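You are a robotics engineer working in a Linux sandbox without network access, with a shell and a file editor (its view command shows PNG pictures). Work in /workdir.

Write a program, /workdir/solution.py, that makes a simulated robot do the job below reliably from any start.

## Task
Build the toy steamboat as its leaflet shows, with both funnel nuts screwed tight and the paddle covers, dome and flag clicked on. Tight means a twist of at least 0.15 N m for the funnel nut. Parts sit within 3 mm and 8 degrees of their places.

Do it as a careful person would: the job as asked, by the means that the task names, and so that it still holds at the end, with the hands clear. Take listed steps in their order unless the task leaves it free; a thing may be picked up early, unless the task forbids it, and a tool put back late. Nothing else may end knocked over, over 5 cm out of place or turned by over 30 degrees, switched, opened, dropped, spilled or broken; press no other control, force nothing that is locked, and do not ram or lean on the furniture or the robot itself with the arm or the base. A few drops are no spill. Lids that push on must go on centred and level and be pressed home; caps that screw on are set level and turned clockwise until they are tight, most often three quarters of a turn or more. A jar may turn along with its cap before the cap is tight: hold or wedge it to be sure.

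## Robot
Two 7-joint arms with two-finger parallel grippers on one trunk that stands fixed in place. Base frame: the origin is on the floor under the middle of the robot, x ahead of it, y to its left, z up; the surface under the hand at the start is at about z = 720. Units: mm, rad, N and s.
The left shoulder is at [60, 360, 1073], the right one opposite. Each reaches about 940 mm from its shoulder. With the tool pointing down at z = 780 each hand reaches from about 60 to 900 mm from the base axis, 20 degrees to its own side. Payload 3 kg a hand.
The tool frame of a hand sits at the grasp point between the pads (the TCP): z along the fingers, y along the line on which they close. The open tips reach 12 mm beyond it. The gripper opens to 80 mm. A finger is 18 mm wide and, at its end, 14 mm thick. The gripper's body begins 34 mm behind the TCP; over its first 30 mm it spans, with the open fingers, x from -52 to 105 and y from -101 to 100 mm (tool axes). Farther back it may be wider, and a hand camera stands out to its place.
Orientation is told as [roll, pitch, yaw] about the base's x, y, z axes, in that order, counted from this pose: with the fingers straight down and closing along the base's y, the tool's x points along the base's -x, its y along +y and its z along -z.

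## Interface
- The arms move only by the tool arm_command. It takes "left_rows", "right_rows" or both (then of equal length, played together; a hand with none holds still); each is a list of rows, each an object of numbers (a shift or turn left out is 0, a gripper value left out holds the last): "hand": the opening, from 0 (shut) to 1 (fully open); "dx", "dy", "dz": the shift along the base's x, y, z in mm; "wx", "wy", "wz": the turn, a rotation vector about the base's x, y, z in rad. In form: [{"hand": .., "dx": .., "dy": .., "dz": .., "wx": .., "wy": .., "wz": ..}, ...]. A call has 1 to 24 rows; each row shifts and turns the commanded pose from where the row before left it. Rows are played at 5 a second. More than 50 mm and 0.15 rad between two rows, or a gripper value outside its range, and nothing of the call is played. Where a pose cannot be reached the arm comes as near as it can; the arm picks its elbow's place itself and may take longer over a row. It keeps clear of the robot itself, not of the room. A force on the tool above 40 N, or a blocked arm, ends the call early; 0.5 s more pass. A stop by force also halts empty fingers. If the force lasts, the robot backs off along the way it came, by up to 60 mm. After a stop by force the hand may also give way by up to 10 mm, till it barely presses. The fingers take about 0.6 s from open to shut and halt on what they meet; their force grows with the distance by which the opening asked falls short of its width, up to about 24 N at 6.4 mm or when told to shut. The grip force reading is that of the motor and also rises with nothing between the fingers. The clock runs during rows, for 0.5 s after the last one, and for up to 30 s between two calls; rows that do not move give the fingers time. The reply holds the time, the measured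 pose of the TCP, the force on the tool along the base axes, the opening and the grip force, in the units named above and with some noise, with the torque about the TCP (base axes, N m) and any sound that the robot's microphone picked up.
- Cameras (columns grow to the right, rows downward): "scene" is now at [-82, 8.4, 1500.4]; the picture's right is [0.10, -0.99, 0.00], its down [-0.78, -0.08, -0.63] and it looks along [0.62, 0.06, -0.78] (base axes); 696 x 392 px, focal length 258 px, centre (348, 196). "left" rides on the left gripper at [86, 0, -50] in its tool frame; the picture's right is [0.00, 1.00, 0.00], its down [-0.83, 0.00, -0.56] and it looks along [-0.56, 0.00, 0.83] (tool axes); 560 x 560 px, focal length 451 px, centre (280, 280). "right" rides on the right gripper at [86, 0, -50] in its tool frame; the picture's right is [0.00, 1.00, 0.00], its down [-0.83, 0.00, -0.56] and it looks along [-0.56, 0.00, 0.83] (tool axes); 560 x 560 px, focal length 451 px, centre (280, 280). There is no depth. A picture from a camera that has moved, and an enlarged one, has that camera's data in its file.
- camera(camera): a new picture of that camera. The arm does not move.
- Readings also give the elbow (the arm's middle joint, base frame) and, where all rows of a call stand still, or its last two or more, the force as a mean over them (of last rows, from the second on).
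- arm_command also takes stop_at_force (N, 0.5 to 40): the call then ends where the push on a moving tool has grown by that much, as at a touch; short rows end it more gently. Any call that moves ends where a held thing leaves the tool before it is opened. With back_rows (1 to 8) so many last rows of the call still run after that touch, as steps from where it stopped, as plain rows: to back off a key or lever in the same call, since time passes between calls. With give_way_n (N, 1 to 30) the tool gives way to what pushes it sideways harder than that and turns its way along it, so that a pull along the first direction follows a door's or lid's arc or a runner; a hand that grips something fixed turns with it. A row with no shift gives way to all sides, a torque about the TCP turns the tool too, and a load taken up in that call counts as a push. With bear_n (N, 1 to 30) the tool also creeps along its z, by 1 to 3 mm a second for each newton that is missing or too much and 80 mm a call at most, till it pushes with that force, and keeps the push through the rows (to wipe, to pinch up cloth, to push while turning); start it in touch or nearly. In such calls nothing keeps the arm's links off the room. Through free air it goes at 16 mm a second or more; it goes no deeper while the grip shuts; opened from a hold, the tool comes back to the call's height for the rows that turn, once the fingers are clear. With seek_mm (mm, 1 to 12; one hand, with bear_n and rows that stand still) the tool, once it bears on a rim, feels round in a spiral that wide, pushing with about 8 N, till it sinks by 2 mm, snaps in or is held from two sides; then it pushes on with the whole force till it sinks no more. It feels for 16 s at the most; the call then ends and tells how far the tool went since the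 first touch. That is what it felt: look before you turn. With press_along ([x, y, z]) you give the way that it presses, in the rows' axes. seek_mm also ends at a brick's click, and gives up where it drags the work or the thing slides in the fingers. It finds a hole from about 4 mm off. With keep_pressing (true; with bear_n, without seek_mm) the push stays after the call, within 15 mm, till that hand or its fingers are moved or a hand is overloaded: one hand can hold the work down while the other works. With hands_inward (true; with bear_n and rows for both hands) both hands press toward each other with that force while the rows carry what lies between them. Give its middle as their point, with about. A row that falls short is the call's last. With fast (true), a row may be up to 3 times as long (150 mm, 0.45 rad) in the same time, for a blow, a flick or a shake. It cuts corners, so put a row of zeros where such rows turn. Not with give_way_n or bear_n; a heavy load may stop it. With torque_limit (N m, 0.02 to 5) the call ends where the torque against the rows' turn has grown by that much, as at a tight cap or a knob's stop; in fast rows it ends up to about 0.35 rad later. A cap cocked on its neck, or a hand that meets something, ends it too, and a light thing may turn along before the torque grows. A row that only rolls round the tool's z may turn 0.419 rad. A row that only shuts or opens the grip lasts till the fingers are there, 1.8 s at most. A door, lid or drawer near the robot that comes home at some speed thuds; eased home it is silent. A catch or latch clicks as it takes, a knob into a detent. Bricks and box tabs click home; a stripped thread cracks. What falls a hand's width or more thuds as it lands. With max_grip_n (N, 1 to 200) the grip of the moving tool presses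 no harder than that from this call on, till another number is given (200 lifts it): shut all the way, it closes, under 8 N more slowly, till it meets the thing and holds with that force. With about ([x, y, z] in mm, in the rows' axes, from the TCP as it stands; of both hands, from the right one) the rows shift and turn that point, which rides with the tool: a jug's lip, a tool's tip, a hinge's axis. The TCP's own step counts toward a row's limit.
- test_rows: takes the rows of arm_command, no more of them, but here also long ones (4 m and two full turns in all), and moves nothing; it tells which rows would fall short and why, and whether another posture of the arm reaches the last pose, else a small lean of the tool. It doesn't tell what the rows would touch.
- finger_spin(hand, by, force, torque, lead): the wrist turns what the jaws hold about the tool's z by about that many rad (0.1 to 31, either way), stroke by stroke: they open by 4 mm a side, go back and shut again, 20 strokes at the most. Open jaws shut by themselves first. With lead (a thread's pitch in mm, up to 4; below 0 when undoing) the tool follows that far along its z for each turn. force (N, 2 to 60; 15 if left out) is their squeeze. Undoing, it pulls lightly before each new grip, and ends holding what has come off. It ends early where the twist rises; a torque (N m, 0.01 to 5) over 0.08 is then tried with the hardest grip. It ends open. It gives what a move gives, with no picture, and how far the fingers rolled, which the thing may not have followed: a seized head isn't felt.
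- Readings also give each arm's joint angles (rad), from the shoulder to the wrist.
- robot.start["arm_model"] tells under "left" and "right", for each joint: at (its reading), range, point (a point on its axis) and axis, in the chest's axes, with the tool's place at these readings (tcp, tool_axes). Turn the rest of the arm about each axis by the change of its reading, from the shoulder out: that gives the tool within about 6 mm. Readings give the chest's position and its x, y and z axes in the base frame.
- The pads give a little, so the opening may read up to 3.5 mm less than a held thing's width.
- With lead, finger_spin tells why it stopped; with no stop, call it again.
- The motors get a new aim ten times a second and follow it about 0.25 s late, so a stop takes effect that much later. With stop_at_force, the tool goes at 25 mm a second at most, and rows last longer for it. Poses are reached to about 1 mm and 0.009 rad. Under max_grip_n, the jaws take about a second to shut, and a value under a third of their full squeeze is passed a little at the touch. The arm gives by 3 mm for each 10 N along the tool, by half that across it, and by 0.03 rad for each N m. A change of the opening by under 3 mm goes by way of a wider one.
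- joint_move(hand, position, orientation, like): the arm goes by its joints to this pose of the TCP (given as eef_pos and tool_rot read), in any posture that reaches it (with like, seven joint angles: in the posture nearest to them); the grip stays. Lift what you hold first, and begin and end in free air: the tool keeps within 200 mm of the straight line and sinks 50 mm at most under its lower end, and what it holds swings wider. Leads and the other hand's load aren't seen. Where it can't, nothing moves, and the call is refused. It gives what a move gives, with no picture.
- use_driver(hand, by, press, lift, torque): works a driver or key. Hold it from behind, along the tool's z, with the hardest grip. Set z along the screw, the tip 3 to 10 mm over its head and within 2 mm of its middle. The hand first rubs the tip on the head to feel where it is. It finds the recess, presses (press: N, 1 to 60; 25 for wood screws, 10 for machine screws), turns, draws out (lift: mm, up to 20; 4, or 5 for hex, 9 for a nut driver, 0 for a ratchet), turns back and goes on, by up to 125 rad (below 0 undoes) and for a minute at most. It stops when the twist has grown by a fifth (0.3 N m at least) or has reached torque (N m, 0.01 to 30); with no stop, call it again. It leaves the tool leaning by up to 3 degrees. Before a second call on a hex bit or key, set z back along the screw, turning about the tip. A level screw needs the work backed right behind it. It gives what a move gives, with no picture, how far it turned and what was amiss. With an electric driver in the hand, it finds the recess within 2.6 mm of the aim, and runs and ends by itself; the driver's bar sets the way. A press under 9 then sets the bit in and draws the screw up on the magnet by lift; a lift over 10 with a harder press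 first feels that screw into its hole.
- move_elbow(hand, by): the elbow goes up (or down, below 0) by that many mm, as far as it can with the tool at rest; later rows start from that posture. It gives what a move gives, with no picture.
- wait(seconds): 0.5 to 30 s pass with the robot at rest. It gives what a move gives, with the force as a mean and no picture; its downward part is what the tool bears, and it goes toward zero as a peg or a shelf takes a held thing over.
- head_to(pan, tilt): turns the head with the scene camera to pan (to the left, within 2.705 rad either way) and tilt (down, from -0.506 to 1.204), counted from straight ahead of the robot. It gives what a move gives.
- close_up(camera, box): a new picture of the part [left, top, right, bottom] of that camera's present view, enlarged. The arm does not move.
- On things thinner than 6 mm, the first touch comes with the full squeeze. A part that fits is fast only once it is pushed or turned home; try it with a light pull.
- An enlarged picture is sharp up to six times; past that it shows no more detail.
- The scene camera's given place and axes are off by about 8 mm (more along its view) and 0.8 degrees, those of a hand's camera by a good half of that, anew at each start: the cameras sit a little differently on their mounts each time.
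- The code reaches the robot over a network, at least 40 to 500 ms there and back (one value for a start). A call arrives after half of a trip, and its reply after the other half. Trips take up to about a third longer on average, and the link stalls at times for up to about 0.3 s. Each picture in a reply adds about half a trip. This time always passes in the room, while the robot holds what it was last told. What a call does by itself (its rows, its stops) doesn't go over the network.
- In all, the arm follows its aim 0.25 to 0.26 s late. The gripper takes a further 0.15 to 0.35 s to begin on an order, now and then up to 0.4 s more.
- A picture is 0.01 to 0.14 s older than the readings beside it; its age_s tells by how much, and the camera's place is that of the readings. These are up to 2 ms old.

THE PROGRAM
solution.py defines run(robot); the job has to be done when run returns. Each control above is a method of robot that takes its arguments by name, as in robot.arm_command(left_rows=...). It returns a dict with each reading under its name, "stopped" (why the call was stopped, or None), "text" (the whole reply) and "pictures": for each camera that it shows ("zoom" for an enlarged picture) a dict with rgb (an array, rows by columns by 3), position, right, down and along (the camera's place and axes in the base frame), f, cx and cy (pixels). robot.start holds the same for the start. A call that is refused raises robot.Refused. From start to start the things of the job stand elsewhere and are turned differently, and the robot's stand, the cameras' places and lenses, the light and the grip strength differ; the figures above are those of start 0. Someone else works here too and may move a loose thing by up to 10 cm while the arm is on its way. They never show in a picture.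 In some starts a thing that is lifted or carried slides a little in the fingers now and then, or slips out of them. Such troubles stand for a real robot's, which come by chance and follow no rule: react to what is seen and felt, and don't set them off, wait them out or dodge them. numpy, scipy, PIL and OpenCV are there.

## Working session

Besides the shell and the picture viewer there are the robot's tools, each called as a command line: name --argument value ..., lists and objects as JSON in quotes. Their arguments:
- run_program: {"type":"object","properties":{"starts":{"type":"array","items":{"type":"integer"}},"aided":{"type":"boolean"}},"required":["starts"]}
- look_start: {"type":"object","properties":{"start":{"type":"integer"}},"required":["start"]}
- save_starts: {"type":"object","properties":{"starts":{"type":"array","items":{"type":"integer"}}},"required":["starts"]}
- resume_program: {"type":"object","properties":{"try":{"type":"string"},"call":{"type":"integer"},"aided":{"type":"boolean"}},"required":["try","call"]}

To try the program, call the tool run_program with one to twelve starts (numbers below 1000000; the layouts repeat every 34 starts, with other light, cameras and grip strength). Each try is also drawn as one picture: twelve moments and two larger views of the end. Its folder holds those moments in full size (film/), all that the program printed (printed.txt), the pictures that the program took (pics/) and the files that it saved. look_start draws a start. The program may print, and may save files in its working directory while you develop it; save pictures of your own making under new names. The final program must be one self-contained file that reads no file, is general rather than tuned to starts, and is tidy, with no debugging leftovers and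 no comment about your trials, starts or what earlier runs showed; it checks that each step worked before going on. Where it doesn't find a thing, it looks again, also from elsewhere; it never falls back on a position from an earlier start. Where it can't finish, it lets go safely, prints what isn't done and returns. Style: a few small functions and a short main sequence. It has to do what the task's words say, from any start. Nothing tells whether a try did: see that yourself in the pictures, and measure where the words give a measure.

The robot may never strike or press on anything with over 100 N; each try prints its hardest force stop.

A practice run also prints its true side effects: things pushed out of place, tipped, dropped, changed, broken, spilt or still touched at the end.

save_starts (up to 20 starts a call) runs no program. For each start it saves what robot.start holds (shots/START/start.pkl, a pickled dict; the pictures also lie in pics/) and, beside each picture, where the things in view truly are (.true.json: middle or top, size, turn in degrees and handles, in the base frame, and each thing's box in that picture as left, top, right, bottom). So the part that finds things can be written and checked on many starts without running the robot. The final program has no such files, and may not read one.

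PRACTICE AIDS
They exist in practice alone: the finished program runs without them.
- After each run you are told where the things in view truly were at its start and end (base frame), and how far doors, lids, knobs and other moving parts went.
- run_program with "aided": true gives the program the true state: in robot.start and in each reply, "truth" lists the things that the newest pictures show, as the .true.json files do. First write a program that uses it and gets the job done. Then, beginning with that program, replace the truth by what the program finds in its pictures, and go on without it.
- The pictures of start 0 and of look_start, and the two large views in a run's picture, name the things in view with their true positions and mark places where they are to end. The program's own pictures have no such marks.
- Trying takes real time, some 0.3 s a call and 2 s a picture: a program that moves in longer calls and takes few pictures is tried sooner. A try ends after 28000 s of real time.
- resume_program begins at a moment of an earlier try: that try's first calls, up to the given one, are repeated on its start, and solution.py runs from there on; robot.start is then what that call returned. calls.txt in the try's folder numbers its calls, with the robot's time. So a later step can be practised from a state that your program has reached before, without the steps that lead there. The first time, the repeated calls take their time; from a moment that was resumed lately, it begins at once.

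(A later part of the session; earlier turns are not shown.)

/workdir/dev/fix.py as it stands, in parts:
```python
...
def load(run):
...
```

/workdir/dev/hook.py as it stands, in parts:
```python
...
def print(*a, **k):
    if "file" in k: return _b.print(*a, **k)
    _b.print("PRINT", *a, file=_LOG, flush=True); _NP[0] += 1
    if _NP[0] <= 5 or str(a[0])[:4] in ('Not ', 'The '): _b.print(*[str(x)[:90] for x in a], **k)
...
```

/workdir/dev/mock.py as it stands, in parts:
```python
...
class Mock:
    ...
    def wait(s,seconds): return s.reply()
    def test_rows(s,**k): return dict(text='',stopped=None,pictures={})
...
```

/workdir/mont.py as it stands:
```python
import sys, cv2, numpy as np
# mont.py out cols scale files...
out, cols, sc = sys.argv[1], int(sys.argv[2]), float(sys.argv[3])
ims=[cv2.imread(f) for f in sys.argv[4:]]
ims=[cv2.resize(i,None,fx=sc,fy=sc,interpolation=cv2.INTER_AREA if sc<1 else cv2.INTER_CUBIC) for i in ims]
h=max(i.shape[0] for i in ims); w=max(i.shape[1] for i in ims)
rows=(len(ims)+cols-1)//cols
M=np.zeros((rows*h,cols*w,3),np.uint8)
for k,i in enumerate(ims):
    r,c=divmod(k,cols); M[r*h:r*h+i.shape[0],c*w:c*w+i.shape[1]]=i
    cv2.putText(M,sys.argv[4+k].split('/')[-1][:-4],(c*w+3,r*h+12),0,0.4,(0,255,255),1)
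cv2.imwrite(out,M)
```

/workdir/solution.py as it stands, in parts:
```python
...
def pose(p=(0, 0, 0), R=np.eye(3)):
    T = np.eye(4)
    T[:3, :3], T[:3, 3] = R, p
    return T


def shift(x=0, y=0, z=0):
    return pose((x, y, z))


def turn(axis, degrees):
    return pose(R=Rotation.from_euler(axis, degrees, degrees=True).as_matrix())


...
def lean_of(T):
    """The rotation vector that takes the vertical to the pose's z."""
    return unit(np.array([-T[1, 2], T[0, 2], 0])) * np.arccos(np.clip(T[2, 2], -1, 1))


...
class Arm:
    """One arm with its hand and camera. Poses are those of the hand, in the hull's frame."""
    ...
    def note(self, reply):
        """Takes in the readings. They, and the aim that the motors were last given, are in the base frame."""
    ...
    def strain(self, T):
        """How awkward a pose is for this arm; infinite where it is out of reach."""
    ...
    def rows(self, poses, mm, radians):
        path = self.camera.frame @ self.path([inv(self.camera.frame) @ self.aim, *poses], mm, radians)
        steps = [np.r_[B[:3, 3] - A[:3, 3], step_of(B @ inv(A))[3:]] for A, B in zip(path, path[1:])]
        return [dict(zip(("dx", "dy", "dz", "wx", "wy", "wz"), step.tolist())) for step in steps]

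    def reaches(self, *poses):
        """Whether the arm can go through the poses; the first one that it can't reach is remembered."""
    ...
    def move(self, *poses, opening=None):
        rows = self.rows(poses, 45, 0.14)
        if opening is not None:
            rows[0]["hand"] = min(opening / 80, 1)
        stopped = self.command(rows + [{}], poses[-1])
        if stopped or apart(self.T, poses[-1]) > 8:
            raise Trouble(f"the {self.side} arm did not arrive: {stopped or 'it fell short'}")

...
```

```bash
cd /workdir && awk '/^== seat 7/,/^== seat 8/' runs/017_start14/log.txt | cut -c1-260 | head -42; echo; awk '/^== seat 11/,/^== seat 12/' runs/017_start19/log.txt | cut -c1-260 | head -32
```

```text
== seat 7 funnel after call 362 cpu 87
   #363 790s r 18 [595.1 -248.0 314.8 | 0.0 0.1 110] F[-0.  -0.7 -0. ] o71.1   
   #364 test_rows left hand would fall short row 4, 5, 6, 7, 8, 9, 10, 11 (row 4: joint 2, 7 at its end (1 is at the shoulder); short by 135.0 mm and 0.681 rad; another posture of the a
   #365 test_rows left hand would fall short row 4 (row 4: joint 2, 7 at its end (1 is at the shoulder); short by 135.0 mm and 0.681 rad; another posture of the arm reaches the last pos
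   #367 798s l 23 [211.3 -289.5 15.5 | 25.3 44.0 -30] F[-0.2 -0.  -0.2] o40.5   
   #369 802s l 17 [167.9 -314.5 4.4 | 50.5 -0.5 -90] F[ 1.3  0.6 -0.5] o40.5   
 refit funnel  [169.7 -247.8 -33.6 | 90.0 -0.8 12] moved 3.3 sup 0.68 sc 0.85 0.89 img 39
   #371 806s l 4 [169.5 -311.8 4.6 | 50.0 -0.5 -90] F[ 0.4  0.4 -0.4] o40.5   
   #372 808s l 5 [169.6 -297.1 -8.3 | 50.0 -0.4 -90] F[-0.2  0.5 -0.1] o40.5 stop=5  
   #373 810s l 8 [169.1 -273.8 -27.7 | 50.1 -0.0 -90] F[0.5 0.2 0.2] o40.5 stop=5  
   #374 812s l 3 [169.1 -273.8 -27.6 | 50.1 -0.1 -90] F[-0.6 -0.  -0.4] o23.2   
   #375 814s l 7 [169.8 -273.5 7.8 | 50.1 -0.1 -90] F[-0.5 -0.7 -0.7] o23.2 stop=12  
   #376 820s l 24 part [-29.4 -0.7 98.4 | 0.1 0.3 30] F[-0.5 -0.3 -0.1] o23.2   
 in hand funnel slip [-1.7 0.1 0.9 | 0.1 -0.7 0] sup 0.67 sc 0.58 img 40
   #378 823s l 4 part [-29.1 0.1 85.6 | 0.3 0.1 30] F[-0.5 -0.4 -0.2] o23.2 stop=5  
   #379 825s l 22 part [-28.7 -0.2 82.1 | 0.3 0.2 30] F[ 0.1 -0.   0.9] o23.2 stop=5 row 3 (left hand): TOUCH 
   #380 826s l 20 part [-28.9 -0.5 81.7 | 0.3 0.1 30] F[-0.2 -0.4  0. ] o23.2 stop=5 row 3 (left hand): TOUCH 
   #381 832s l 3 part [-30.2 -1.5 36.6 | 0.4 -0.3 30] F[0.1 0.1 1.2] o23.2 bear=8 seek=3 row 3 (left hand): it sank and bears again, or is held from two sides; the commanded pose is now the measured one {'the left tool went since the first touch': [-1.0, 1.0, 
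   #382 833s l 2 part [-30.3 -1.5 36.6 | 0.5 -0.3 30] F[ 1.  -0.4  1. ] o23.2 stop=5 row 2 (left hand): TOUCH 
   #383 834s l 3 [-33.9 -3.7 62.9 | 19.4 -34.4 29] F[-0.   0.2  0.2] o39.3   
   #384 837s l 7 [-44.9 -9.9 78.0 | 19.4 -34.4 29] F[-0.3 -0.3  0.6] o39.3 stop=6  
   #385 838s l 2 [-61.9 -19.2 100.4 | 19.4 -34.2 30] F[-0.1 -0.2  0.3] o39.3   
   #387 841s l 16 [-61.8 -11.5 102.3 | 10.6 -33.8 16] F[-0.5  0.8  0.6] o39.3   {'left hand out of reach, approached as far as the arm can': 'row 5 (row 5: joint 5, 6 at its end (1 is at the shoulder); short by 4.0 mm and 0.087 rad)'}
PRINT the left arm did not arrive: it fell short
   #388 842s l 4 [-61.7 -13.6 119.4 | 11.4 -34.2 16] F[-1.  -0.2  0.2] o39.3 stop=10  
   #389 test_rows left hand would fall short row 1, 2, 3, 6, 7 (row 1: joint 6, 7 at its end (1 is at the shoulder); short by 19.0 mm and 0.105 rad; another posture of the arm reaches t
   #390 test_rows left hand would fall short row 1, 2 (row 1: joint 6, 7 at its end (1 is at the shoulder); short by 19.0 mm and 0.105 rad; another posture of the arm reaches the last p
   #391 test_rows left hand would fall short row 1, 5, 6 (row 1: joint 5, 6 at its end (1 is at the shoulder); short by 307.0 mm and 1.012 rad; another posture of the arm reaches the la
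   #392 test_rows left hand would fall short row 1 (row 1: joint 5, 6 at its end (1 is at the shoulder); short by 307.0 mm and 1.012 rad; another posture of the arm reaches the last pos
   #393 test_rows left hand would fall short row 1, 2, 3, 6, 7 (row 1: joint 6, 7 at its end (1 is at the shoulder); short by 39.0 mm and 0.192 rad; another posture of the arm reaches t
   #394 test_rows left hand would fall short row 1, 2 (row 1: joint 6, 7 at its end (1 is at the shoulder); short by 39.0 mm and 0.192 rad; another posture of the arm reaches the last p
   #395 test_rows left hand would fall short row 1, 5, 6 (row 1: joint 5, 6 at its end (1 is at the shoulder); short by 302.0 mm and 1.012 rad; another posture of the arm reaches the la
   #396 test_rows left hand would fall short row 1 (row 1: joint 5, 6 at its end (1 is at the shoulder); short by 302.0 mm and 1.012 rad; another posture of the arm reaches the last pos
   #397 test_rows left hand would fall short row 1, 2, 3, 6, 7 (row 1: joint 6, 7 at its end (1 is at the shoulder); short by 58.0 mm and 0.279 rad; another posture of the arm reaches t
   #398 test_rows left hand would fall short row 1, 2 (row 1: joint 6, 7 at its end (1 is at the shoulder); short by 58.0 mm and 0.279 rad; another posture of the arm reaches the last p
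   #399 test_rows left hand would fall short row 1, 2, 5, 6 (row 1: joint 5, 6 at its end (1 is at the shoulder); short by 298.0 mm and 1.012 rad; another posture of the arm reaches the
   #400 test_rows left hand would fall short row 1 (row 1: joint 5, 6 at its end (1 is at the shoulder); short by 298.0 mm and 1.012 rad; another posture of the arm reaches the last pos
   #401 test_rows left hand would fall short row 1, 2, 3, 6, 7 (row 1: joint 6, 7 at its end (1 is at the shoulder); short by 19.0 mm and 0.105 rad; another posture of the arm reaches t
   #402 test_rows left hand would fall short row 1, 2 (row 1: joint 6, 7 at its end (1 is at the shoulder); short by 19.0 mm and 0.105 rad; another posture of the arm reaches the last p
   #403 test_rows left hand would fall short row 1, 2, 3, 6, 7 (row 1: joint 6, 7 at its end (1 is at the shoulder); short by 19.0 mm and 0.105 rad; another posture of the arm reaches t
   #404 test_rows left hand would fall short row 1, 2 (row 1: joint 6, 7 at its end (1 is at the shoulder); short by 19.0 mm and 0.105 rad; another posture of the arm reaches the last p
   #405 test_rows left hand would fall short row 1, 2, 3, 6, 7 (row 1: joint 6, 7 at its end (1 is at the shoulder); short by 19.0 mm and 0.105 rad; another posture of the arm reaches t

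== seat 11 wheelhouse after call 381 cpu 106
   #382 1008s r 18 [596.2 -244.9 313.2 | 0.3 0.1 110] F[0.1 0.2 0.4] o45.6   
   #384 1011s l 12 [-353.6 -110.7 35.7 | 30.1 -26.2 73] F[ 0.  -0.1 -0.1] o54.3   
   #386 1015s l 16 [-368.8 -69.4 23.5 | -7.7 -39.1 12] F[0.2 0.7 0.5] o54.3   
 refit wheelhouse  [-301.4 -74.2 -25.7 | 9.6 -89.5 -87] moved 1.2 sup 0.57 sc 0.63 0.00 img 43
   #388 1019s l 5 [-364.0 -65.4 29.0 | -10.7 -27.7 10] F[0.2 0.2 0.6] o54.3   
   #389 1021s l 6 [-355.0 -70.7 12.0 | -11.1 -27.9 10] F[0.2 0.5 0.2] o54.3 stop=5  
   #390 1022s l 1 [-354.2 -70.7 12.3 | -11.1 -27.9 10] F[ 0.4 -0.5  0.2] o54.3 stop=5  
   #391 1024s l 8 [-340.0 -74.8 -14.0 | -11.1 -27.3 10] F[ 0.8 -0.6 -0. ] o54.3 stop=5  
   #392 1024s l 1 [-340.0 -75.7 -14.2 | -11.1 -27.3 10] F[ 0.  -0.8 -0.1] o54.3 stop=5  
   #393 1025s l 1 [-340.9 -76.1 -14.4 | -11.1 -27.6 9] F[0.4 0.7 2.7] o54.3 stop=5  
   #394 1026s l 1 [-340.9 -76.1 -14.5 | -11.1 -27.6 9] F[-0.4 -0.1  0.9] o54.3 stop=5  
   #395 1027s l 1 [-339.9 -76.2 -14.1 | -11.0 -27.6 9] F[ 0.5  0.1 -0.1] o54.3 stop=5  
   #396 1029s l 3 [-340.1 -76.2 -14.2 | -10.9 -27.7 10] F[-0.1  0.3 -0.6] o36.5   
   #397 1031s l 7 [-340.1 -77.6 20.8 | -10.9 -27.7 10] F[-0.5 -0.6 -0.4] o36.5 stop=12  
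   #398 1036s l 24 part [1.0 -19.8 131.6 | -4.8 -23.6 -39] F[0.2 0.2 0.3] o36.2   {'left hand out of reach, approached as far as the arm can': 'row 16 (row 16: joint 1 at its end (1 is at the shoulder); short by 7.0 mm and 0.017 rad)'}
   #399 1036s l 1 part [0.5 -19.7 131.3 | -4.8 -23.5 -39] F[ 0.2 -0.3  0.6] o36.2   
PRINT the left arm did not arrive: it fell short
   #400 1037s l 1 part [0.6 -19.7 131.2 | -4.8 -23.5 -39] F[ 0.6  0.1 -0.4] o36.2 stop=10  
   #401 1043s l 24 part [-129.7 1.6 54.5 | 58.1 -23.3 96] F[ 0.6  0.4 -0.4] o36.2   
   #402 1047s l 16 part [-219.8 -31.4 -11.0 | -0.1 0.1 150] F[-0.6  0.2 -0.7] o36.2   
   #403 1050s l 24 part [-220.4 -31.4 -33.7 | -0.1 0.1 150] F[ 0.3 -0.1 -0. ] o36.2 stop=4 row 11 (left hand): TOUCH 
   #404 1052s l 3 [-229.3 -24.9 4.7 | -32.2 -55.4 150] F[ 0.6 -0.3 -0.1] o54.3   
   #405 1054s l 7 [-243.9 -15.8 12.4 | -32.2 -55.4 150] F[ 0.1  0.4 -0.3] o54.3 stop=6  
   #406 1054s l 2 [-268.0 -3.5 24.0 | -32.2 -55.4 150] F[-0.7  0.7  0. ] o54.3   
   #407 test_rows left hand would fall short row 6, 7 (row 6: joint 1 at its end (1 is at the shoulder); short by 47.0 mm and 0.0 rad; another posture of the arm reaches the last pose)
   #412 test_rows left hand would fall short row 6 (row 6: joint 1 at its end (1 is at the shoulder); short by 47.0 mm and 0.0 rad; another posture of the arm reaches the last pose)
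   #413 test_rows left hand would fall short row 6, 7 (row 6: joint 1 at its end (1 is at the shoulder); short by 47.0 mm and 0.0 rad; another posture of the arm reaches the last pose)
   #418 test_rows left hand would fall short row 6 (row 6: joint 1 at its end (1 is at the shoulder); short by 47.0 mm and 0.0 rad; another posture of the arm reaches the last pose)
   #419 test_rows left hand would fall short row 6, 7 (row 6: joint 1 at its end (1 is at the shoulder); short by 47.0 mm and 0.0 rad; another posture of the arm reaches the last pose)
   #424 test_rows left hand would fall short row 6 (row 6: joint 1 at its end (1 is at the shoulder); short by 47.0 mm and 0.0 rad; another posture of the arm reaches the last pose)
   #425 test_rows left hand would fall short row 6, 7 (row 6: joint 1 at its end (1 is at the shoulder); short by 47.0 mm and 0.0 rad; another posture of the arm reaches the last pose)
```

```bash
cd /workdir
python3 -c "
import pickle, numpy as np
np.set_printoptions(suppress=True, precision=3)
s=pickle.load(open('shots/0/start.pkl','rb'))
print(s.keys())
for side in ('left','right'):
    m=s['arm_model'][side]
    print(side, type(m), m if not isinstance(m,dict) else {k:(v if k!='joints' else None) for k,v in m.items()})
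    if isinstance(m,dict) and 'joints' in m:
        for j in m['joints']: print(j)
"; head -c 1500 runs/017_start19/calls.txt; sed -n 385,402p runs/017_start19/calls.txt | cut -c1-200; cat dev/mock.py | wc -l
```

```text
dict_keys(['stopped', 'text', 'time_s', 'left_eef_pos', 'left_tool_rot', 'left_force', 'left_wrist_torque', 'left_opening', 'left_grasp_force', 'left_joint angles', 'left_elbow', 'right_eef_pos', 'right_tool_rot', 'right_force', 'right_wrist_torque', 'right_opening', 'right_grasp_force', 'right_joint angles', 'right_elbow', 'chest position', 'chest axes', 'head pan, tilt', 'pictures', 'arm_model'])
left <class 'dict'> {'at': [0.06685, 0.07086, 0.01693, 2.22844, -0.00175, 0.84212, 0.085], 'range': [[-2.86234, 2.86234], [-1.72788, 1.72788], [-2.86234, 2.86234], [0.10472, 3.03687], [-2.86234, 2.86234], [-0.57596, 3.12414], [-3.64774, 2.07694]], 'point': [[60.0, 360.0, 0.0], [60.0, 360.0, 0.0], [82.3, 358.5, 315.2], [164.3, 351.6, 309.4], [504.6, 322.8, 115.3], [504.6, 322.8, 115.3], [592.3, 315.4, 8.4]], 'axis': [[0.0, 0.0, -1.0], [0.0669, 0.9978, 0.0], [-0.0706, 0.0047, -0.9975], [0.0836, 0.9965, -0.0012], [-0.7436, 0.0632, 0.6656], [0.0847, 0.9964, 0.0], [-0.0003, 0.0, 1.0]], 'slides': [False, False, False, False, False, False, False], 'tcp': [592.3, 315.4, -91.6], 'tool_axes': [[-1.0, -0.0002, -0.0003], [-0.0002, 1.0, 0.0], [0.0003, 0.0, -1.0]]}
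right <class 'dict'> {'at': [0.38135, -0.01606, 0.09652, 2.24659, 0.00192, 0.91089, 0.4763], 'range': [[-2.86234, 2.86234], [-1.72788, 1.72788], [-2.86234, 2.86234], [0.10472, 3.03687], [-2.86234, 2.86234], [-0.57596, 3.12414], [-3.64774, 2.07694]], 'point': [[60.0, -360.0, 0.0], [60.0, -360.0, 0.0], [55.3, -361.9, 316.0], [128.6, -323.9, 317.3], [443.0, -161.4, 147.1], [443.0, -161.4, 147.1], [521.2, -121.0, 40.1]], 'axis': [[0.0, 0.0, 1.0], [-0.3722, 0.9281, 0.0], [-0.0148, -0.0059, 0.9999], [-0.4599, 0.888, -0.0015], [0.702, 0.3625, -0.613], [-0.4589, 0.8885, 0.0], [0.0001, 0.0, -1.0]], 'slides': [False, False, False, False, False, False, False], 'tcp': [521.2, -121.0, -59.9], 'tool_axes': [[-1.0, -0.0004, -0.0001], [-0.0004, 1.0, 0.0], [0.0001, 0.0, -1.0]]}
1 2.3 s arm_command
2 5.7 s arm_command
3 6.9 s head_to
4 7.0 s camera
5 7.2 s close_up
6 8.9 s close_up
7 9.7 s camera
8 9.8 s close_up
9 10.0 s close_up
10 10.2 s close_up
11 10.4 s close_up
12 10.6 s close_up
13 10.8 s close_up
14 43.8 s arm_command
15 43.9 s camera
16 47.7 s arm_command
17 47.8 s camera
18 52.0 s arm_command
19 52.1 s camera
20 56.1 s arm_command
21 56.2 s camera
22 61.6 s arm_command
23 66.0 s arm_command
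24 66.1 s camera
25 69.8 s arm_command
26 70.0 s camera
27 74.1 s arm_command
28 74.2 s camera
29 78.2 s arm_command
30 78.3 s camera
31 84.9 s arm_command
32 85.0 s test_rows
33 88.3 s arm_command
34 88.4 s camera
35 91.4 s arm_command
36 91.5 s camera
37 94.6 s arm_command
38 96.2 s arm_command
39 97.1 s arm_command
40 99.3 s arm_command
41 100.1 s arm_command
42 101.0 s arm_command
43 101.8 s arm_command
44 103.4 s arm_command
45 105.6 s arm_command
46 110.2 s arm_command
47 110.3 s camera
48 113.0 s arm_command
49 113.8 s arm_command
50 115.5 s arm_command
51 117.5 s arm_command
52 118.5 s arm_command
53 118.6 s camera
54 121.6 s arm_command
55 121.7 s camera
56 127.6 s arm_command
57 127.8 s test_rows
58 131.9 s arm_command
59 132.0 s camera
60 134.9 s arm_command
61 135.1 s camera
62 137.6 s arm_command
63 139.5 s arm_command
64 140.3 s arm_command
65 141.1 s arm_command
66 142.0 s arm_command
67 144.2 s arm_command
68 145.0 s arm_command
69 146.8 s arm_command
70 148.8 s arm_command
71 152.0 s arm_command
72 152.2 s camera
73 154.6 s arm_command
385 1011.0 s camera
386 1015.0 s arm_command
387 1015.1 s camera
388 1018.8 s arm_command
389 1020.6 s arm_command
390 1021.5 s arm_command
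391 1023.7 s arm_command
392 1024.5 s arm_command
393 1025.3 s arm_command
394 1026.2 s arm_command
395 1027.0 s arm_command
396 1028.6 s arm_command
397 1030.6 s arm_command
398 1035.7 s arm_command
399 1036.5 s arm_command
400 1037.3 s arm_command
401 1043.2 s arm_command
402 1047.0 s arm_command
113
```

```bash
cd /workdir && cat dev/ov.sh dev/lib.py; cat dev/mock.py; ls runs/017_start6/pics | wc -l;  ls runs/017_start6/pics | grep -v json | head -150 | tr '\n' ' '
```

```text
#!/bin/bash
# ov.sh RUN n n n ... -> m.png of overlays
cd /workdir; python - "$@" <<'P'
import sys,cv2,numpy as np,os
d=sys.argv[1] if os.path.isdir(sys.argv[1]) else 'runs/'+sys.argv[1]
ims=[]
for n in sys.argv[2:]:
    i=cv2.imread('%s/o%03d.jpg'%(d,int(n)))
    if i is not None: ims+=[i[:,k:k+200] for k in range(0,i.shape[1],200)]
c=min(6,len(ims)); h,w=200,200
M=np.zeros((-(-len(ims)//c)*h,c*w,3),np.uint8)
for k,i in enumerate(ims): M[k//c*h:k//c*h+h,k%c*w:k%c*w+w]=i
cv2.imwrite('m.png',M)
P
import glob,pickle,sys,json,time
exec(''.join(open(f).read() for f in sorted(glob.glob('/workdir/src/*.py'))))
np.set_printoptions(suppress=True,precision=2,linewidth=200)
def draw(v,items,count=900,crop=None,size=None,col=(0,255,0),text=None):
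    im=v.rgb[:,:,::-1].copy(); U=[v.outline(sh,T,count)[1] for sh,T in items]; U=np.concatenate(U+[np.zeros((0,2))]); k=1; o=np.zeros(2)
    if crop and len(U):
        c=(U.max(0)+U.min(0))/2; h=(U.max(0)-U.min(0)).max()/2*crop; o=c-h; k=size/(2*h)
        im=cv2.warpAffine(im,np.array([[k,0,-k*o[0]],[0,k,-k*o[1]]]),(size,size),flags=cv2.INTER_CUBIC)
    for u in (U-o)*k: cv2.circle(im,tuple(np.round(u*8).astype(int)),5,col,-1,cv2.LINE_AA,3)
    if text: cv2.putText(im,text,(2,11),0,.4,(0,0,0),3); cv2.putText(im,text,(2,11),0,.4,(0,255,255),1)
    return im
def mont(ims,cols,out='/workdir/m.png',scale=1):
    h=max(i.shape[0] for i in ims); w=max(i.shape[1] for i in ims)
    M=np.zeros((-(-len(ims)//cols)*h,cols*w,3),np.uint8)
    for k,i in enumerate(ims):
        r,c=divmod(k,cols); M[r*h:r*h+i.shape[0],c*w:c*w+i.shape[1]]=i
    cv2.imwrite(out,M if scale==1 else cv2.resize(M,None,fx=scale,fy=scale,interpolation=cv2.INTER_AREA))
RUNS=sorted(glob.glob('/workdir/runs/010_*'))+sorted(glob.glob('/workdir/runs/008_*'))
I4=np.eye(4)
def gfit(build,x,views,reaches=(3,1.5,.8,.5),count=500):
    x=np.array(x,float)
    for reach in reaches:
        sh,T=build(x); rows=[]; P=[build(x+e*1e-2) for e in np.eye(len(x))]
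        for v in views:
            pts,uv,ac=v.outline(sh,T,count)
            if len(pts)<5: continue
            a,b=sh.ends[:,0],sh.ends[:,1]; w=b-a
            t=np.clip(((pts[:,None]-a)*w).sum(2)/(w*w).sum(1),0,1); d=norm(a+t[...,None]*w-pts[:,None],axis=2); k=d.argmin(1); t=t[np.arange(len(k)),k][:,None]
            base=v.pixel(apply(T,a[k]+t*w[k]))
            J=np.stack([((v.pixel(apply(T2,s2.ends[k,0]*(1-t)+t*s2.ends[k,1]))-base)*ac).sum(1)/1e-2 for s2,T2 in P],1)
            rows.append(v.evidence(J,apply(T,pts),uv,ac,reach))
        st,q=align(rows,reach,np.zeros(len(x)),np.full(len(x),10.)); x+=st
    return x,q
def scene(run,tags=('tile',)):
    L=pickle.load(open(run+'/log.pkl','rb')); cam=Camera(None,'scene',None)
    cam.frame,cam.mount,cam.lens,cam.tint=pickle.load(open('/tmp/scenecal.pkl','rb'))[run]
    return cam,[View(cam,l['pic']) for l in L[:-1] if l['tag'] in tags],L[-1]
def loadpic(f):
    j=json.load(open(f[:-4]+'.json')); j['rgb']=cv2.imread(f)[:,:,::-1].copy(); return j
"""Offline smoke test: python dev/mock.py [seed] [first last] ; runs solution.py (dev build) on a crude kinematic world in /tmp/mock."""
import os,sys,pickle,time,glob
os.environ['OMP_NUM_THREADS']='1'
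seed=int(sys.argv[1]) if len(sys.argv)>1 else 0
os.makedirs('/tmp/mock%d'%seed,exist_ok=True); os.chdir('/tmp/mock%d'%seed); [os.remove(f) for f in glob.glob('*')]
exec(open('/workdir/solution.py').read())
if len(sys.argv)>3: _FROM,_TO=int(sys.argv[2]),int(sys.argv[3])
TROUBLE=os.environ.get('TROUBLE','')
rng=np.random.default_rng(seed)
COL=dict(yellow=(225,170,40),orange=(225,110,35),brown=(105,62,36),red=(180,45,45),green=(30,100,50),blue=(60,100,180),teal=(70,135,170),purple=(115,60,150),black=(35,35,35),white=(235,233,228),paper=(220,218,210),steel=(190,190,190),deck=(225,195,145),wood=(180,135,85),grey=(135,135,135),hand=(50,45,45))
F=shift(628,95.5,764.4)@turn('z',-90); CAM=CAMERA_IN_HAND@turn('x',180)@turn('z',-90)
KINDS={k.name:k for k in SEARCH_ORDER}
TAB=Shape(box(-520,560,-290,380,TABLE-5,TABLE,'wood'))
class Mock:
    class Refused(Exception): pass
    def __init__(s):
        s.parts=[[KINDS[n],T] for n,T in pickle.load(open('/workdir/dev/parts0.pkl','rb'))]
        for p in s.parts:
            if p[0] is WHEEL: p[1]=min(WHEEL.homes,key=lambda h:norm((h-p[1])[:3,3]))
            elif p[0] is COVER and p[1][0,3]>-260: p[1]=shift(-190,-20,BOARD)
            elif p[0] is NUT and p[1][2,2]<.95: p[1]=shift(160,-130,BOARD)
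            elif p[0] is BUOYS[1]: p[1]=shift(437,-186,TABLE)
            if 'lie' in TROUBLE and p[0] in (BALLAST,FUNNEL,HOUSE,DUCK,FLAG): p[1]=s.lay(p[0],p[1][:2,3]+[0,30*(p[1][1,3]<-240)])
        s.hand={'left':shift(592,315,981),'right':shift(521,-120,1013)}; s.open={'left':80,'right':80}; s.held={}; s.t=0; s.fast=set()
        st=pickle.load(open('/workdir/shots/0/start.pkl','rb')); s.start=s.reply()
        s.head=pose((-82,0,1500),np.array([[0,-1,0],[-np.sin(.8),0,-np.cos(.8)],[np.cos(.8),0,-np.sin(.8)]]).T)
    def lay(s,k,xy):
        R=turn('zxz',(rng.choice([90,270]) if k.spins else 0,90,rng.uniform(0,360))); c=apply(R,k.shape.corners); m=apply(R,k.shape.middle)
        return shift(xy[0]-m[0],xy[1]-m[1],floor_under(np.array([[*xy,0]]))[0]-c[:,2].min())@R
    def reply(s,stopped=None,text=''):
        r=dict(time_s=s.t,stopped=stopped,text=text,pictures={})
        for h,T in s.hand.items():
            r.update({h+'_eef_pos':list(T[:3,3]),h+'_tool_rot':list(Rotation.from_matrix(T[:3,:3]).as_euler('xyz')),h+'_opening':s.open[h],h+'_force':[0,0,0.],h+'_wrist_torque':[0,0,0.]})
        return r
    def head_to(s,pan,tilt): return s.reply()
    def wait(s,seconds): return s.reply()
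    def test_rows(s,**k): return dict(text='',stopped=None,pictures={})
    def seat(s,p):
        c=[q for q in SEATS if q.kind is p[0] and norm((q.T-p[1])[:2,3])<2.5 or q.kind is p[0] and norm((apply(q.T,q.kind.shape.middle)-apply(p[1],q.kind.shape.middle))[:2])<2.5]
        return c[0] if c else None
    def over(s,p):
        q=s.seat(p); c=apply(p[1],p[0].shape.corners)
        if q: return c[:,2].min()-apply(q.T,p[0].shape.corners)[:,2].min()
        return c[:,2].min()-floor_under(c.mean(0)[None])[0] if p[0] is not WHEEL else 9
    def jaws(s,h,o):
        H=inv(F)@s.hand[h]
        if h in s.held:
            if o<s.open[h]+1: return
            p=s.held.pop(h)[0]; p[1]=shift(z=-s.over(p))@p[1]
        if o<s.open[h]:
            for p in s.parts:
                c=apply(inv(H)@p[1],p[0].shape.cloud); c=c[(abs(c[:,0])<9)&(c[:,2]>-12)&(c[:,2]<6)&(abs(c[:,1])<s.open[h]/2+.5)]
                if len(c) and np.ptp(c[:,1])>o:
                    G=shift(y=-(c[:,1].max()+c[:,1].min())/2)@inv(H)@p[1]; s.held[h]=[p,G]; p[1]=H@G; o=np.ptp(c[:,1])-.3; break
        s.open[h]=o
    def arm_command(s,left_rows=None,right_rows=None,**o):
        h='left' if left_rows else 'right'; rows=left_rows or right_rows; assert 0<len(rows)<=24; s.t+=.5; text=''
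        for r in rows:
            d=np.array([r.get(k,0) for k in('dx','dy','dz','wx','wy','wz')]); assert norm(d[:3])<=50 and norm(d[3:])<=.15,r; s.t+=.2
            T=s.hand[h]; s.hand[h]=pose(T[:3,3]+d[:3],nudge(d)[:3,:3]@T[:3,:3])
            if 'hand' in r: assert 0<=r['hand']<=1; s.jaws(h,r['hand']*80)
            if h in s.held:
                p,G=s.held[h]
                if 'slide' in TROUBLE and norm(d[:2])>15 and rng.random()<.06: G=s.held[h][1]=shift(z=-rng.uniform(0,3))@turn('y',rng.normal(0,6))@G; _p('MOCK slide')
                p[1]=inv(F)@s.hand[h]@G
                if 'drop' in TROUBLE and norm(d[:2])>15 and rng.random()<.04 and p[0] not in (WHEEL,COVER,ROOF,CABIN) and p[1][1,3]<-110:
                    s.held.pop(h); s.open[h]=0; p[1]=s.lay(p[0],p[1][:2,3]) if p[0].shape.corners[:,2].max()>20 else shift(*p[1][:2,3],floor_under(p[1][None,:3,3])[0]); _p('MOCK drop'); return s.reply('the held thing left the tool')
                q=s.seat(p); stop=0
                if q and q.fastening=='screw' and id(p) not in s.fast: stop=6
                if d[2]<0 and s.over(p)<stop:
                    s.hand[h]=shift(z=stop-s.over(p))@s.hand[h]; p[1]=inv(F)@s.hand[h]@G
                    return dict(s.reply('force'),**({'heard':'snap'} if q and q.fastening=='click' and o.get('stop_at_force',0)>10 else {}))
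            elif 'move' in TROUBLE and norm(d[:2])>15 and rng.random()<.01:
                p=[p for p in s.parts if not s.seat(p) and not p[0].homes]
                if p: p=p[rng.integers(len(p))]; U=shift(*rng.normal(0,40,2))@p[1]
                if p and U[1,3]>-260 and U[1,3]<-110 and all(norm((U-q[1])[:2,3])>70 for q in s.parts if q is not p): p[1]=U; p[1]=shift(z=-s.over(p))@U; _p('MOCK move',p[0].name)
        return s.reply(text=text)
    def finger_spin(s,hand,**o):
        if hand in s.held:
            p=s.held[hand][0]; s.hand[hand]=shift(z=-s.over(p))@s.hand[hand]; s.jaws(hand,s.open[hand]+8)
        return s.reply('the twist at the wrist rose to the torque asked for')
    def render(s,name,box=None):
        T,f,c,size=(s.head,258,np.array([348,196.]),np.array([696,392])) if name=='scene' else (s.hand[name]@CAM,451,np.array([280,280.]),np.array([560,560]))
        if box:
            assert 0<=box[0]<box[2]<=size[0] and 0<=box[1]<box[3]<=size[1]
            k=700/max(box[2]-box[0],box[3]-box[1]); f*=k; c=(c-box[:2])*k; size=np.round(np.subtract(box[2:],box[:2])*k).astype(int)
        E=inv(F)@T; items=[(TAB,np.eye(4)),(FIXTURES,np.eye(4)),(LEAFLET.shape,shift(-13,136,TABLE))]+[(k.shape,U) for k,U in s.parts]
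        if name!='scene': items+=[(FINGER,inv(F)@s.hand[name]@turn('z',a)@shift(y=s.open[name]/2)) for a in(0,180)]
        W,H=size*2; im=np.full((H,W,3),170,np.uint8); Z=np.zeros((H,W),np.float32)
        for sh,U in items:
            m=sh.facing((inv(U)@E)[:3,3]); Q=apply(inv(E)@U,sh.faces[m]); N=sh.normals[m]@U[:3,:3].T
            for q,n,pt in zip(Q,N,sh.paints[m]):
                nn=np.cross(q[1]-q[0],q[2]-q[0]); nn/=nn@q[0]
                if q[:,2].min()<8:
                    out=[]
                    for a,b in zip(q,np.roll(q,-1,0)):
                        if a[2]>=8: out.append(a)
                        if (a[2]>=8)!=(b[2]>=8): out.append(a+(b-a)*(8-a[2])/(b[2]-a[2]))
                    if len(out)<3: continue
                    q=np.array(out)
                u=(q[:,:2]/q[:,2:]*f+c)*2-.5; lo=np.maximum(np.floor(u.min(0)),0).astype(int); hi=np.minimum(np.ceil(u.max(0))+1,[W,H]).astype(int)
                if (hi<=lo).any(): continue
                x,y=np.arange(lo[0],hi[0],dtype=np.float32)[None],np.arange(lo[1],hi[1],dtype=np.float32)[:,None]
                mask=np.ones((len(y),x.shape[1]),bool)
                for a,b in zip(u,np.roll(u,-1,0)): mask&=np.float32(b[0]-a[0])*(y-np.float32(a[1]))<=np.float32(b[1]-a[1])*(x-np.float32(a[0]))+1e-3
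                z=np.float32(nn[0]/f)*((x+.5)/2-np.float32(c[0]))+np.float32(nn[1]/f)*((y+.5)/2-np.float32(c[1]))+np.float32(nn[2]); Zs=Z[lo[1]:hi[1],lo[0]:hi[0]]
                mask&=z>Zs; Zs[mask]=z[mask]; im[lo[1]:hi[1],lo[0]:hi[0]][mask]=np.array(COL[pt])*(.72+.28*n[2]+.08*n[0])
        rgb=cv2.resize(im,tuple(size),interpolation=cv2.INTER_AREA)
        return dict(rgb=rgb,position=T[:3,3]+(name!='scene')*np.array([1,.5,-1]),right=T[:3,0],down=T[:3,1],along=T[:3,2],f=f,cx=c[0],cy=c[1])
    def camera(s,camera): return dict(pictures={camera:s.render(camera)})
    def close_up(s,camera,box): return dict(pictures={'zoom':s.render(camera,box)})
m=Mock(); t=time.time(); run(m)
print('mock: %.0fs real, %.0fs sim; not seated:'%(time.time()-t,m.t),[p[0].name for p in m.parts if not m.seat(p) or abs(m.over(p))>1])
556
000_left.png 000_right.png 000_scene.png 005_scene.png 006_zoom.png 007_zoom.png 008_scene.png 009_zoom.png 010_zoom.png 011_zoom.png 012_zoom.png 013_zoom.png 014_zoom.png 017_right.png 019_right.png 022_right.png 024_right.png 028_left.png 031_left.png 033_left.png 036_left.png 042_right.png 044_right.png 066_right.png 068_right.png 079_right.png 085_right.png 087_right.png 092_left.png 094_left.png 1000_right.png 1007_right.png 1018_right.png 1020_right.png 1022_scene.png 1023_zoom.png 1024_zoom.png 1025_zoom.png 1026_zoom.png 1027_zoom.png 1028_zoom.png 1031_right.png 1033_right.png 1044_right.png 1051_right.png 1053_right.png 1056_right.png 1058_right.png 1067_right.png 1078_right.png 1080_right.png 1084_right.png 1086_right.png 1094_right.png 1102_right.png 1104_right.png 1107_right.png 1109_right.png 110_left.png 1117_right.png 1126_right.png 1128_right.png 1133_right.png 1135_right.png 1142_right.png 1151_right.png 1153_right.png 1157_right.png 1159_right.png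 1166_right.png 1172_right.png 1174_right.png 1178_right.png 117_left.png 1180_right.png 1191_right.png 1204_right.png 1206_right.png 1209_right.png 120_left.png 1211_right.png 1219_right.png 1227_right.png 1229_right.png 1232_right.png 1234_right.png 123_left.png 1242_right.png 1250_right.png 1252_right.png 1255_right.png 1257_right.png 125_left.png 1265_right.png 1274_right.png 1276_right.png 1279_right.png 1281_right.png 1293_right.png 1303_right.png 1305_right.png 1308_right.png 1310_right.png 1324_right.png 1335_right.png 1337_right.png 141_left.png 151_left.png 153_left.png 157_left.png 160_left.png 168_left.png 179_left.png 181_left.png 191_left.png 198_left.png 200_left.png 205_left.png 207_left.png 218_left.png 224_left.png 226_left.png 231_left.png 233_left.png 247_left.png 253_left.png 255_left.png 258_left.png 261_left.png 264_scene.png 265_zoom.png 266_zoom.png 267_zoom.png 268_zoom.png 269_zoom.png 270_zoom.png 274_left.png 276_left.png 281_right.png 284_right.png 287_right.png 291_right.png 295_left.png 298_left.png 301_left.png 304_left.png 333_scene.png 334_zoom.png 335_zoom.png 336_zoom.png 
```

```bash
cd /workdir && P=runs/017_start6/pics; python mont.py m.png 3 0.7 $P/258_left.png $P/261_left.png $P/333_scene.png 2>&1; ls $P | grep scene.png | tr '\n' ' '; dev/ov.sh 017_start6 4 5 9 21 22 23 25 ; cp m.png m2.png; python mont.py m.png 3 0.7 $P/258_left.png $P/261_left.png $(ls $P/7[0-9][0-9]_scene.png | head -1)
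```

```text
000_scene.png 005_scene.png 008_scene.png 1022_scene.png 264_scene.png 333_scene.png 365_scene.png 736_scene.png 770_scene.png 827_scene.png 861_scene.png 902_scene.png 
```

View /workdir/m.png

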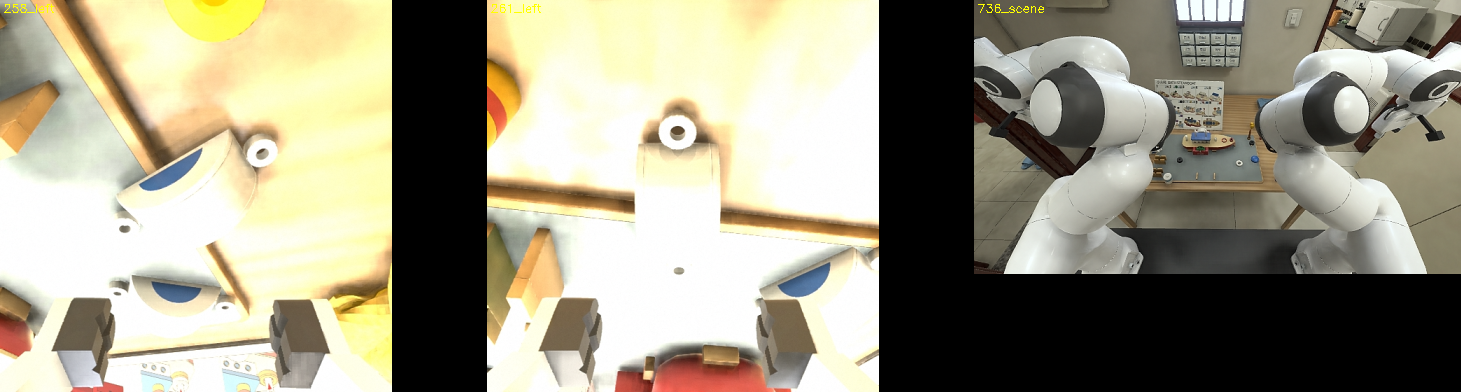

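View /workdir/m2.png

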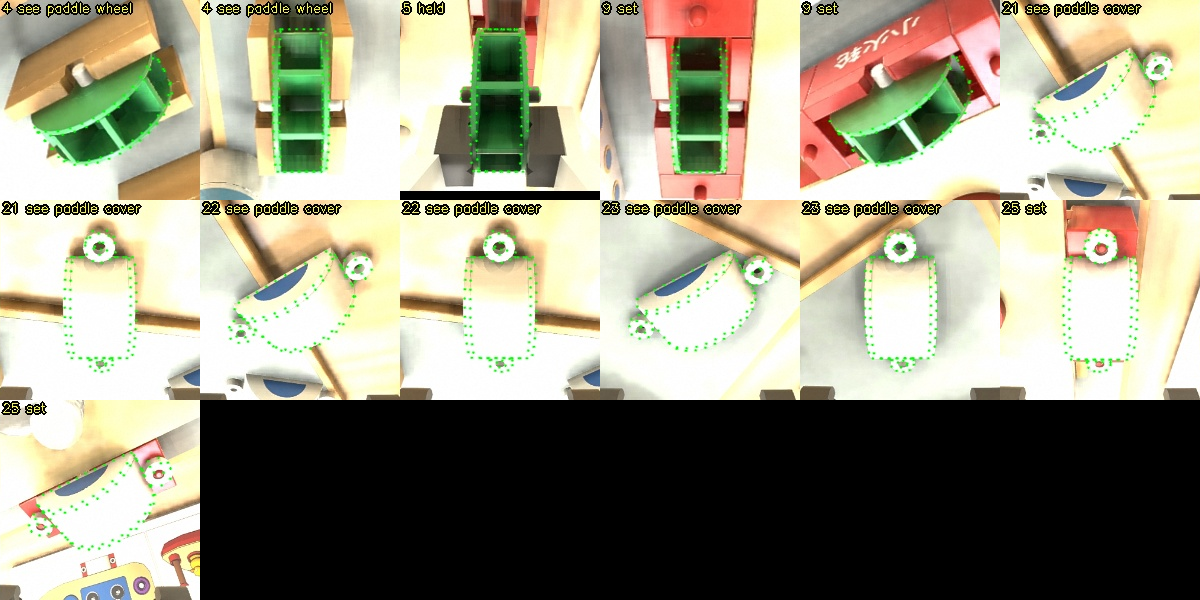

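```bash
cd /workdir && cat src/*.py > solution.py && cat >> solution.py <<'E'

def run(robot):
    import pickle
    rng = np.random.default_rng(1); out = []; log = open("log.txt", "w")
    np.set_printoptions(suppress=True, precision=2, linewidth=200)
    frame = shift(628, 45, 764) @ turn("z", -90)
    arms = [Arm(robot, s, frame) for s in ("right", "left")]
    def show(tag, r, a): print(tag, r["time_s"], np.array(r[a.side + "_joint angles"]), r[a.side + "_elbow"], r[a.side + "_eef_pos"], r["stopped"], file=log, flush=True)
    for a in arms:
        a.move(a.parking); show("park", robot.wait(seconds=0.5), a)
    def reset(a):
        T = frame @ a.parking
        r = robot.joint_move(hand=a.side, position=T[:3, 3].tolist(), orientation=Rotation.from_matrix(T[:3, :3]).as_euler("xyz").tolist(), like=[-0.64, -0.5, 0, 2.4, 0, 1.2, -1])
        a.note(r); show("reset", r, a); return r
    for a in arms:
        print(reset(a)["text"], file=log)
    for k in range(520):
        a = arms[k % 2]
        p = [rng.uniform(-420, 420), rng.uniform(-270, 220), rng.uniform(-30, 70)]
        if p[0] * a.sign > 200: p[0] *= -1
        T = pose(p) @ turn("z", rng.uniform(0, 360)) @ turn("y", rng.choice([0, 12, 25, 40, 40, 52, 52, 64]) * rng.choice([-1, 1]))
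        way = [shift(z=150 - p[2]) @ T, T]
        r = robot.test_rows(**{a.side + "_rows": a.rows(way, 600, 1.5)})
        out.append((a.side, frame @ T, r.get(a.side + " hand would fall short")))
    pickle.dump(out, open("out.pkl", "wb"))
    a = arms[1]
    for k in range(9):
        T = pose([rng.uniform(-350, 100), rng.uniform(-250, 0), 170]) @ turn("z", rng.uniform(0, 360)) @ turn("y", rng.choice([0, 40, -40]))
        if a.strain(T) < 9 and a.reaches(T):
            try: a.move(T)
            except Trouble as t: print(t, file=log)
            show("at %s" % lean_of(frame @ T), robot.wait(seconds=0.5), a)
    reset(a)
E
```

```text
(no output)
```

run_program --starts '[4]'

```text
start 4: the program ran to its end; ended at 119 s after 556 calls; force stops 0; side effects: none; picture: runs/018_start4/film.png
truly, at the start (base frame, mm): ballast weight middle [402.0, -351.0, 731.0], turned -52.0 degrees; steamboat cabin middle [495.0, 15.0, 743.0], turned -88.0 degrees; cabin roof middle [411.0, 10.0, 741.0], turned -90.0 degrees; steamboat funnel middle [527.0, 359.0, 737.0], turned -80.0 degrees; paddle wheel middle [500.0, 256.0, 759.0], turned -90.0 degrees; steamboat funnel middle [563.0, 248.0, 746.0], turned -179.0 degrees; paddle wheel middle [420.0, 256.0, 759.0], turned -90.0 degrees; steamboat wheelhouse middle [490.0, 145.0, 753.0], turned -90.0 degrees; steamboat mast middle [680.0, -240.0, 768.0], turned -90.0 degrees; orange lifebuoy middle [462.0, -316.0, 725.0], turned -175.0 degrees; white lifebuoy middle [431.0, 120.0, 734.0], turned -72.0 degrees; purple lifebuoy middle [545.0, -368.0, 725.0], turned 93.0 degrees; duck captain middle [513.0, -98.0, 750.0], turned -151.0 degrees; funnel nut middle [484.0, -157.0, 736.0], turned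 -154.0 degrees; paddle cover middle [411.0, 399.0, 732.0], turned -138.0 degrees; funnel nut middle [455.0, -88.0, 736.0], turned -167.0 degrees
truly, at the end (base frame, mm): ballast weight middle [402.0, -351.0, 731.0], turned -52.0 degrees; steamboat cabin middle [495.0, 15.0, 743.0], turned -88.0 degrees; cabin roof middle [411.0, 10.0, 741.0], turned -90.0 degrees; steamboat funnel middle [527.0, 359.0, 737.0], turned -80.0 degrees; paddle wheel middle [500.0, 256.0, 759.0], turned -90.0 degrees; steamboat funnel middle [563.0, 248.0, 746.0], turned -179.0 degrees; paddle wheel middle [420.0, 256.0, 759.0], turned -90.0 degrees; steamboat wheelhouse middle [490.0, 145.0, 753.0], turned -90.0 degrees; steamboat mast middle [680.0, -240.0, 768.0], turned -90.0 degrees; orange lifebuoy middle [462.0, -316.0, 725.0], turned -175.0 degrees; white lifebuoy middle [431.0, 120.0, 734.0], turned -72.0 degrees; purple lifebuoy middle [545.0, -368.0, 725.0], turned 93.0 degrees; duck captain middle [513.0, -98.0, 750.0], turned -151.0 degrees; funnel nut middle [484.0, -157.0, 736.0], turned -154.0 degrees; paddle cover middle [411.0, 399.0, 732.0], turned -138.0 degrees; funnel nut middle [455.0, -88.0, 736.0], turned -167.0 degrees
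```

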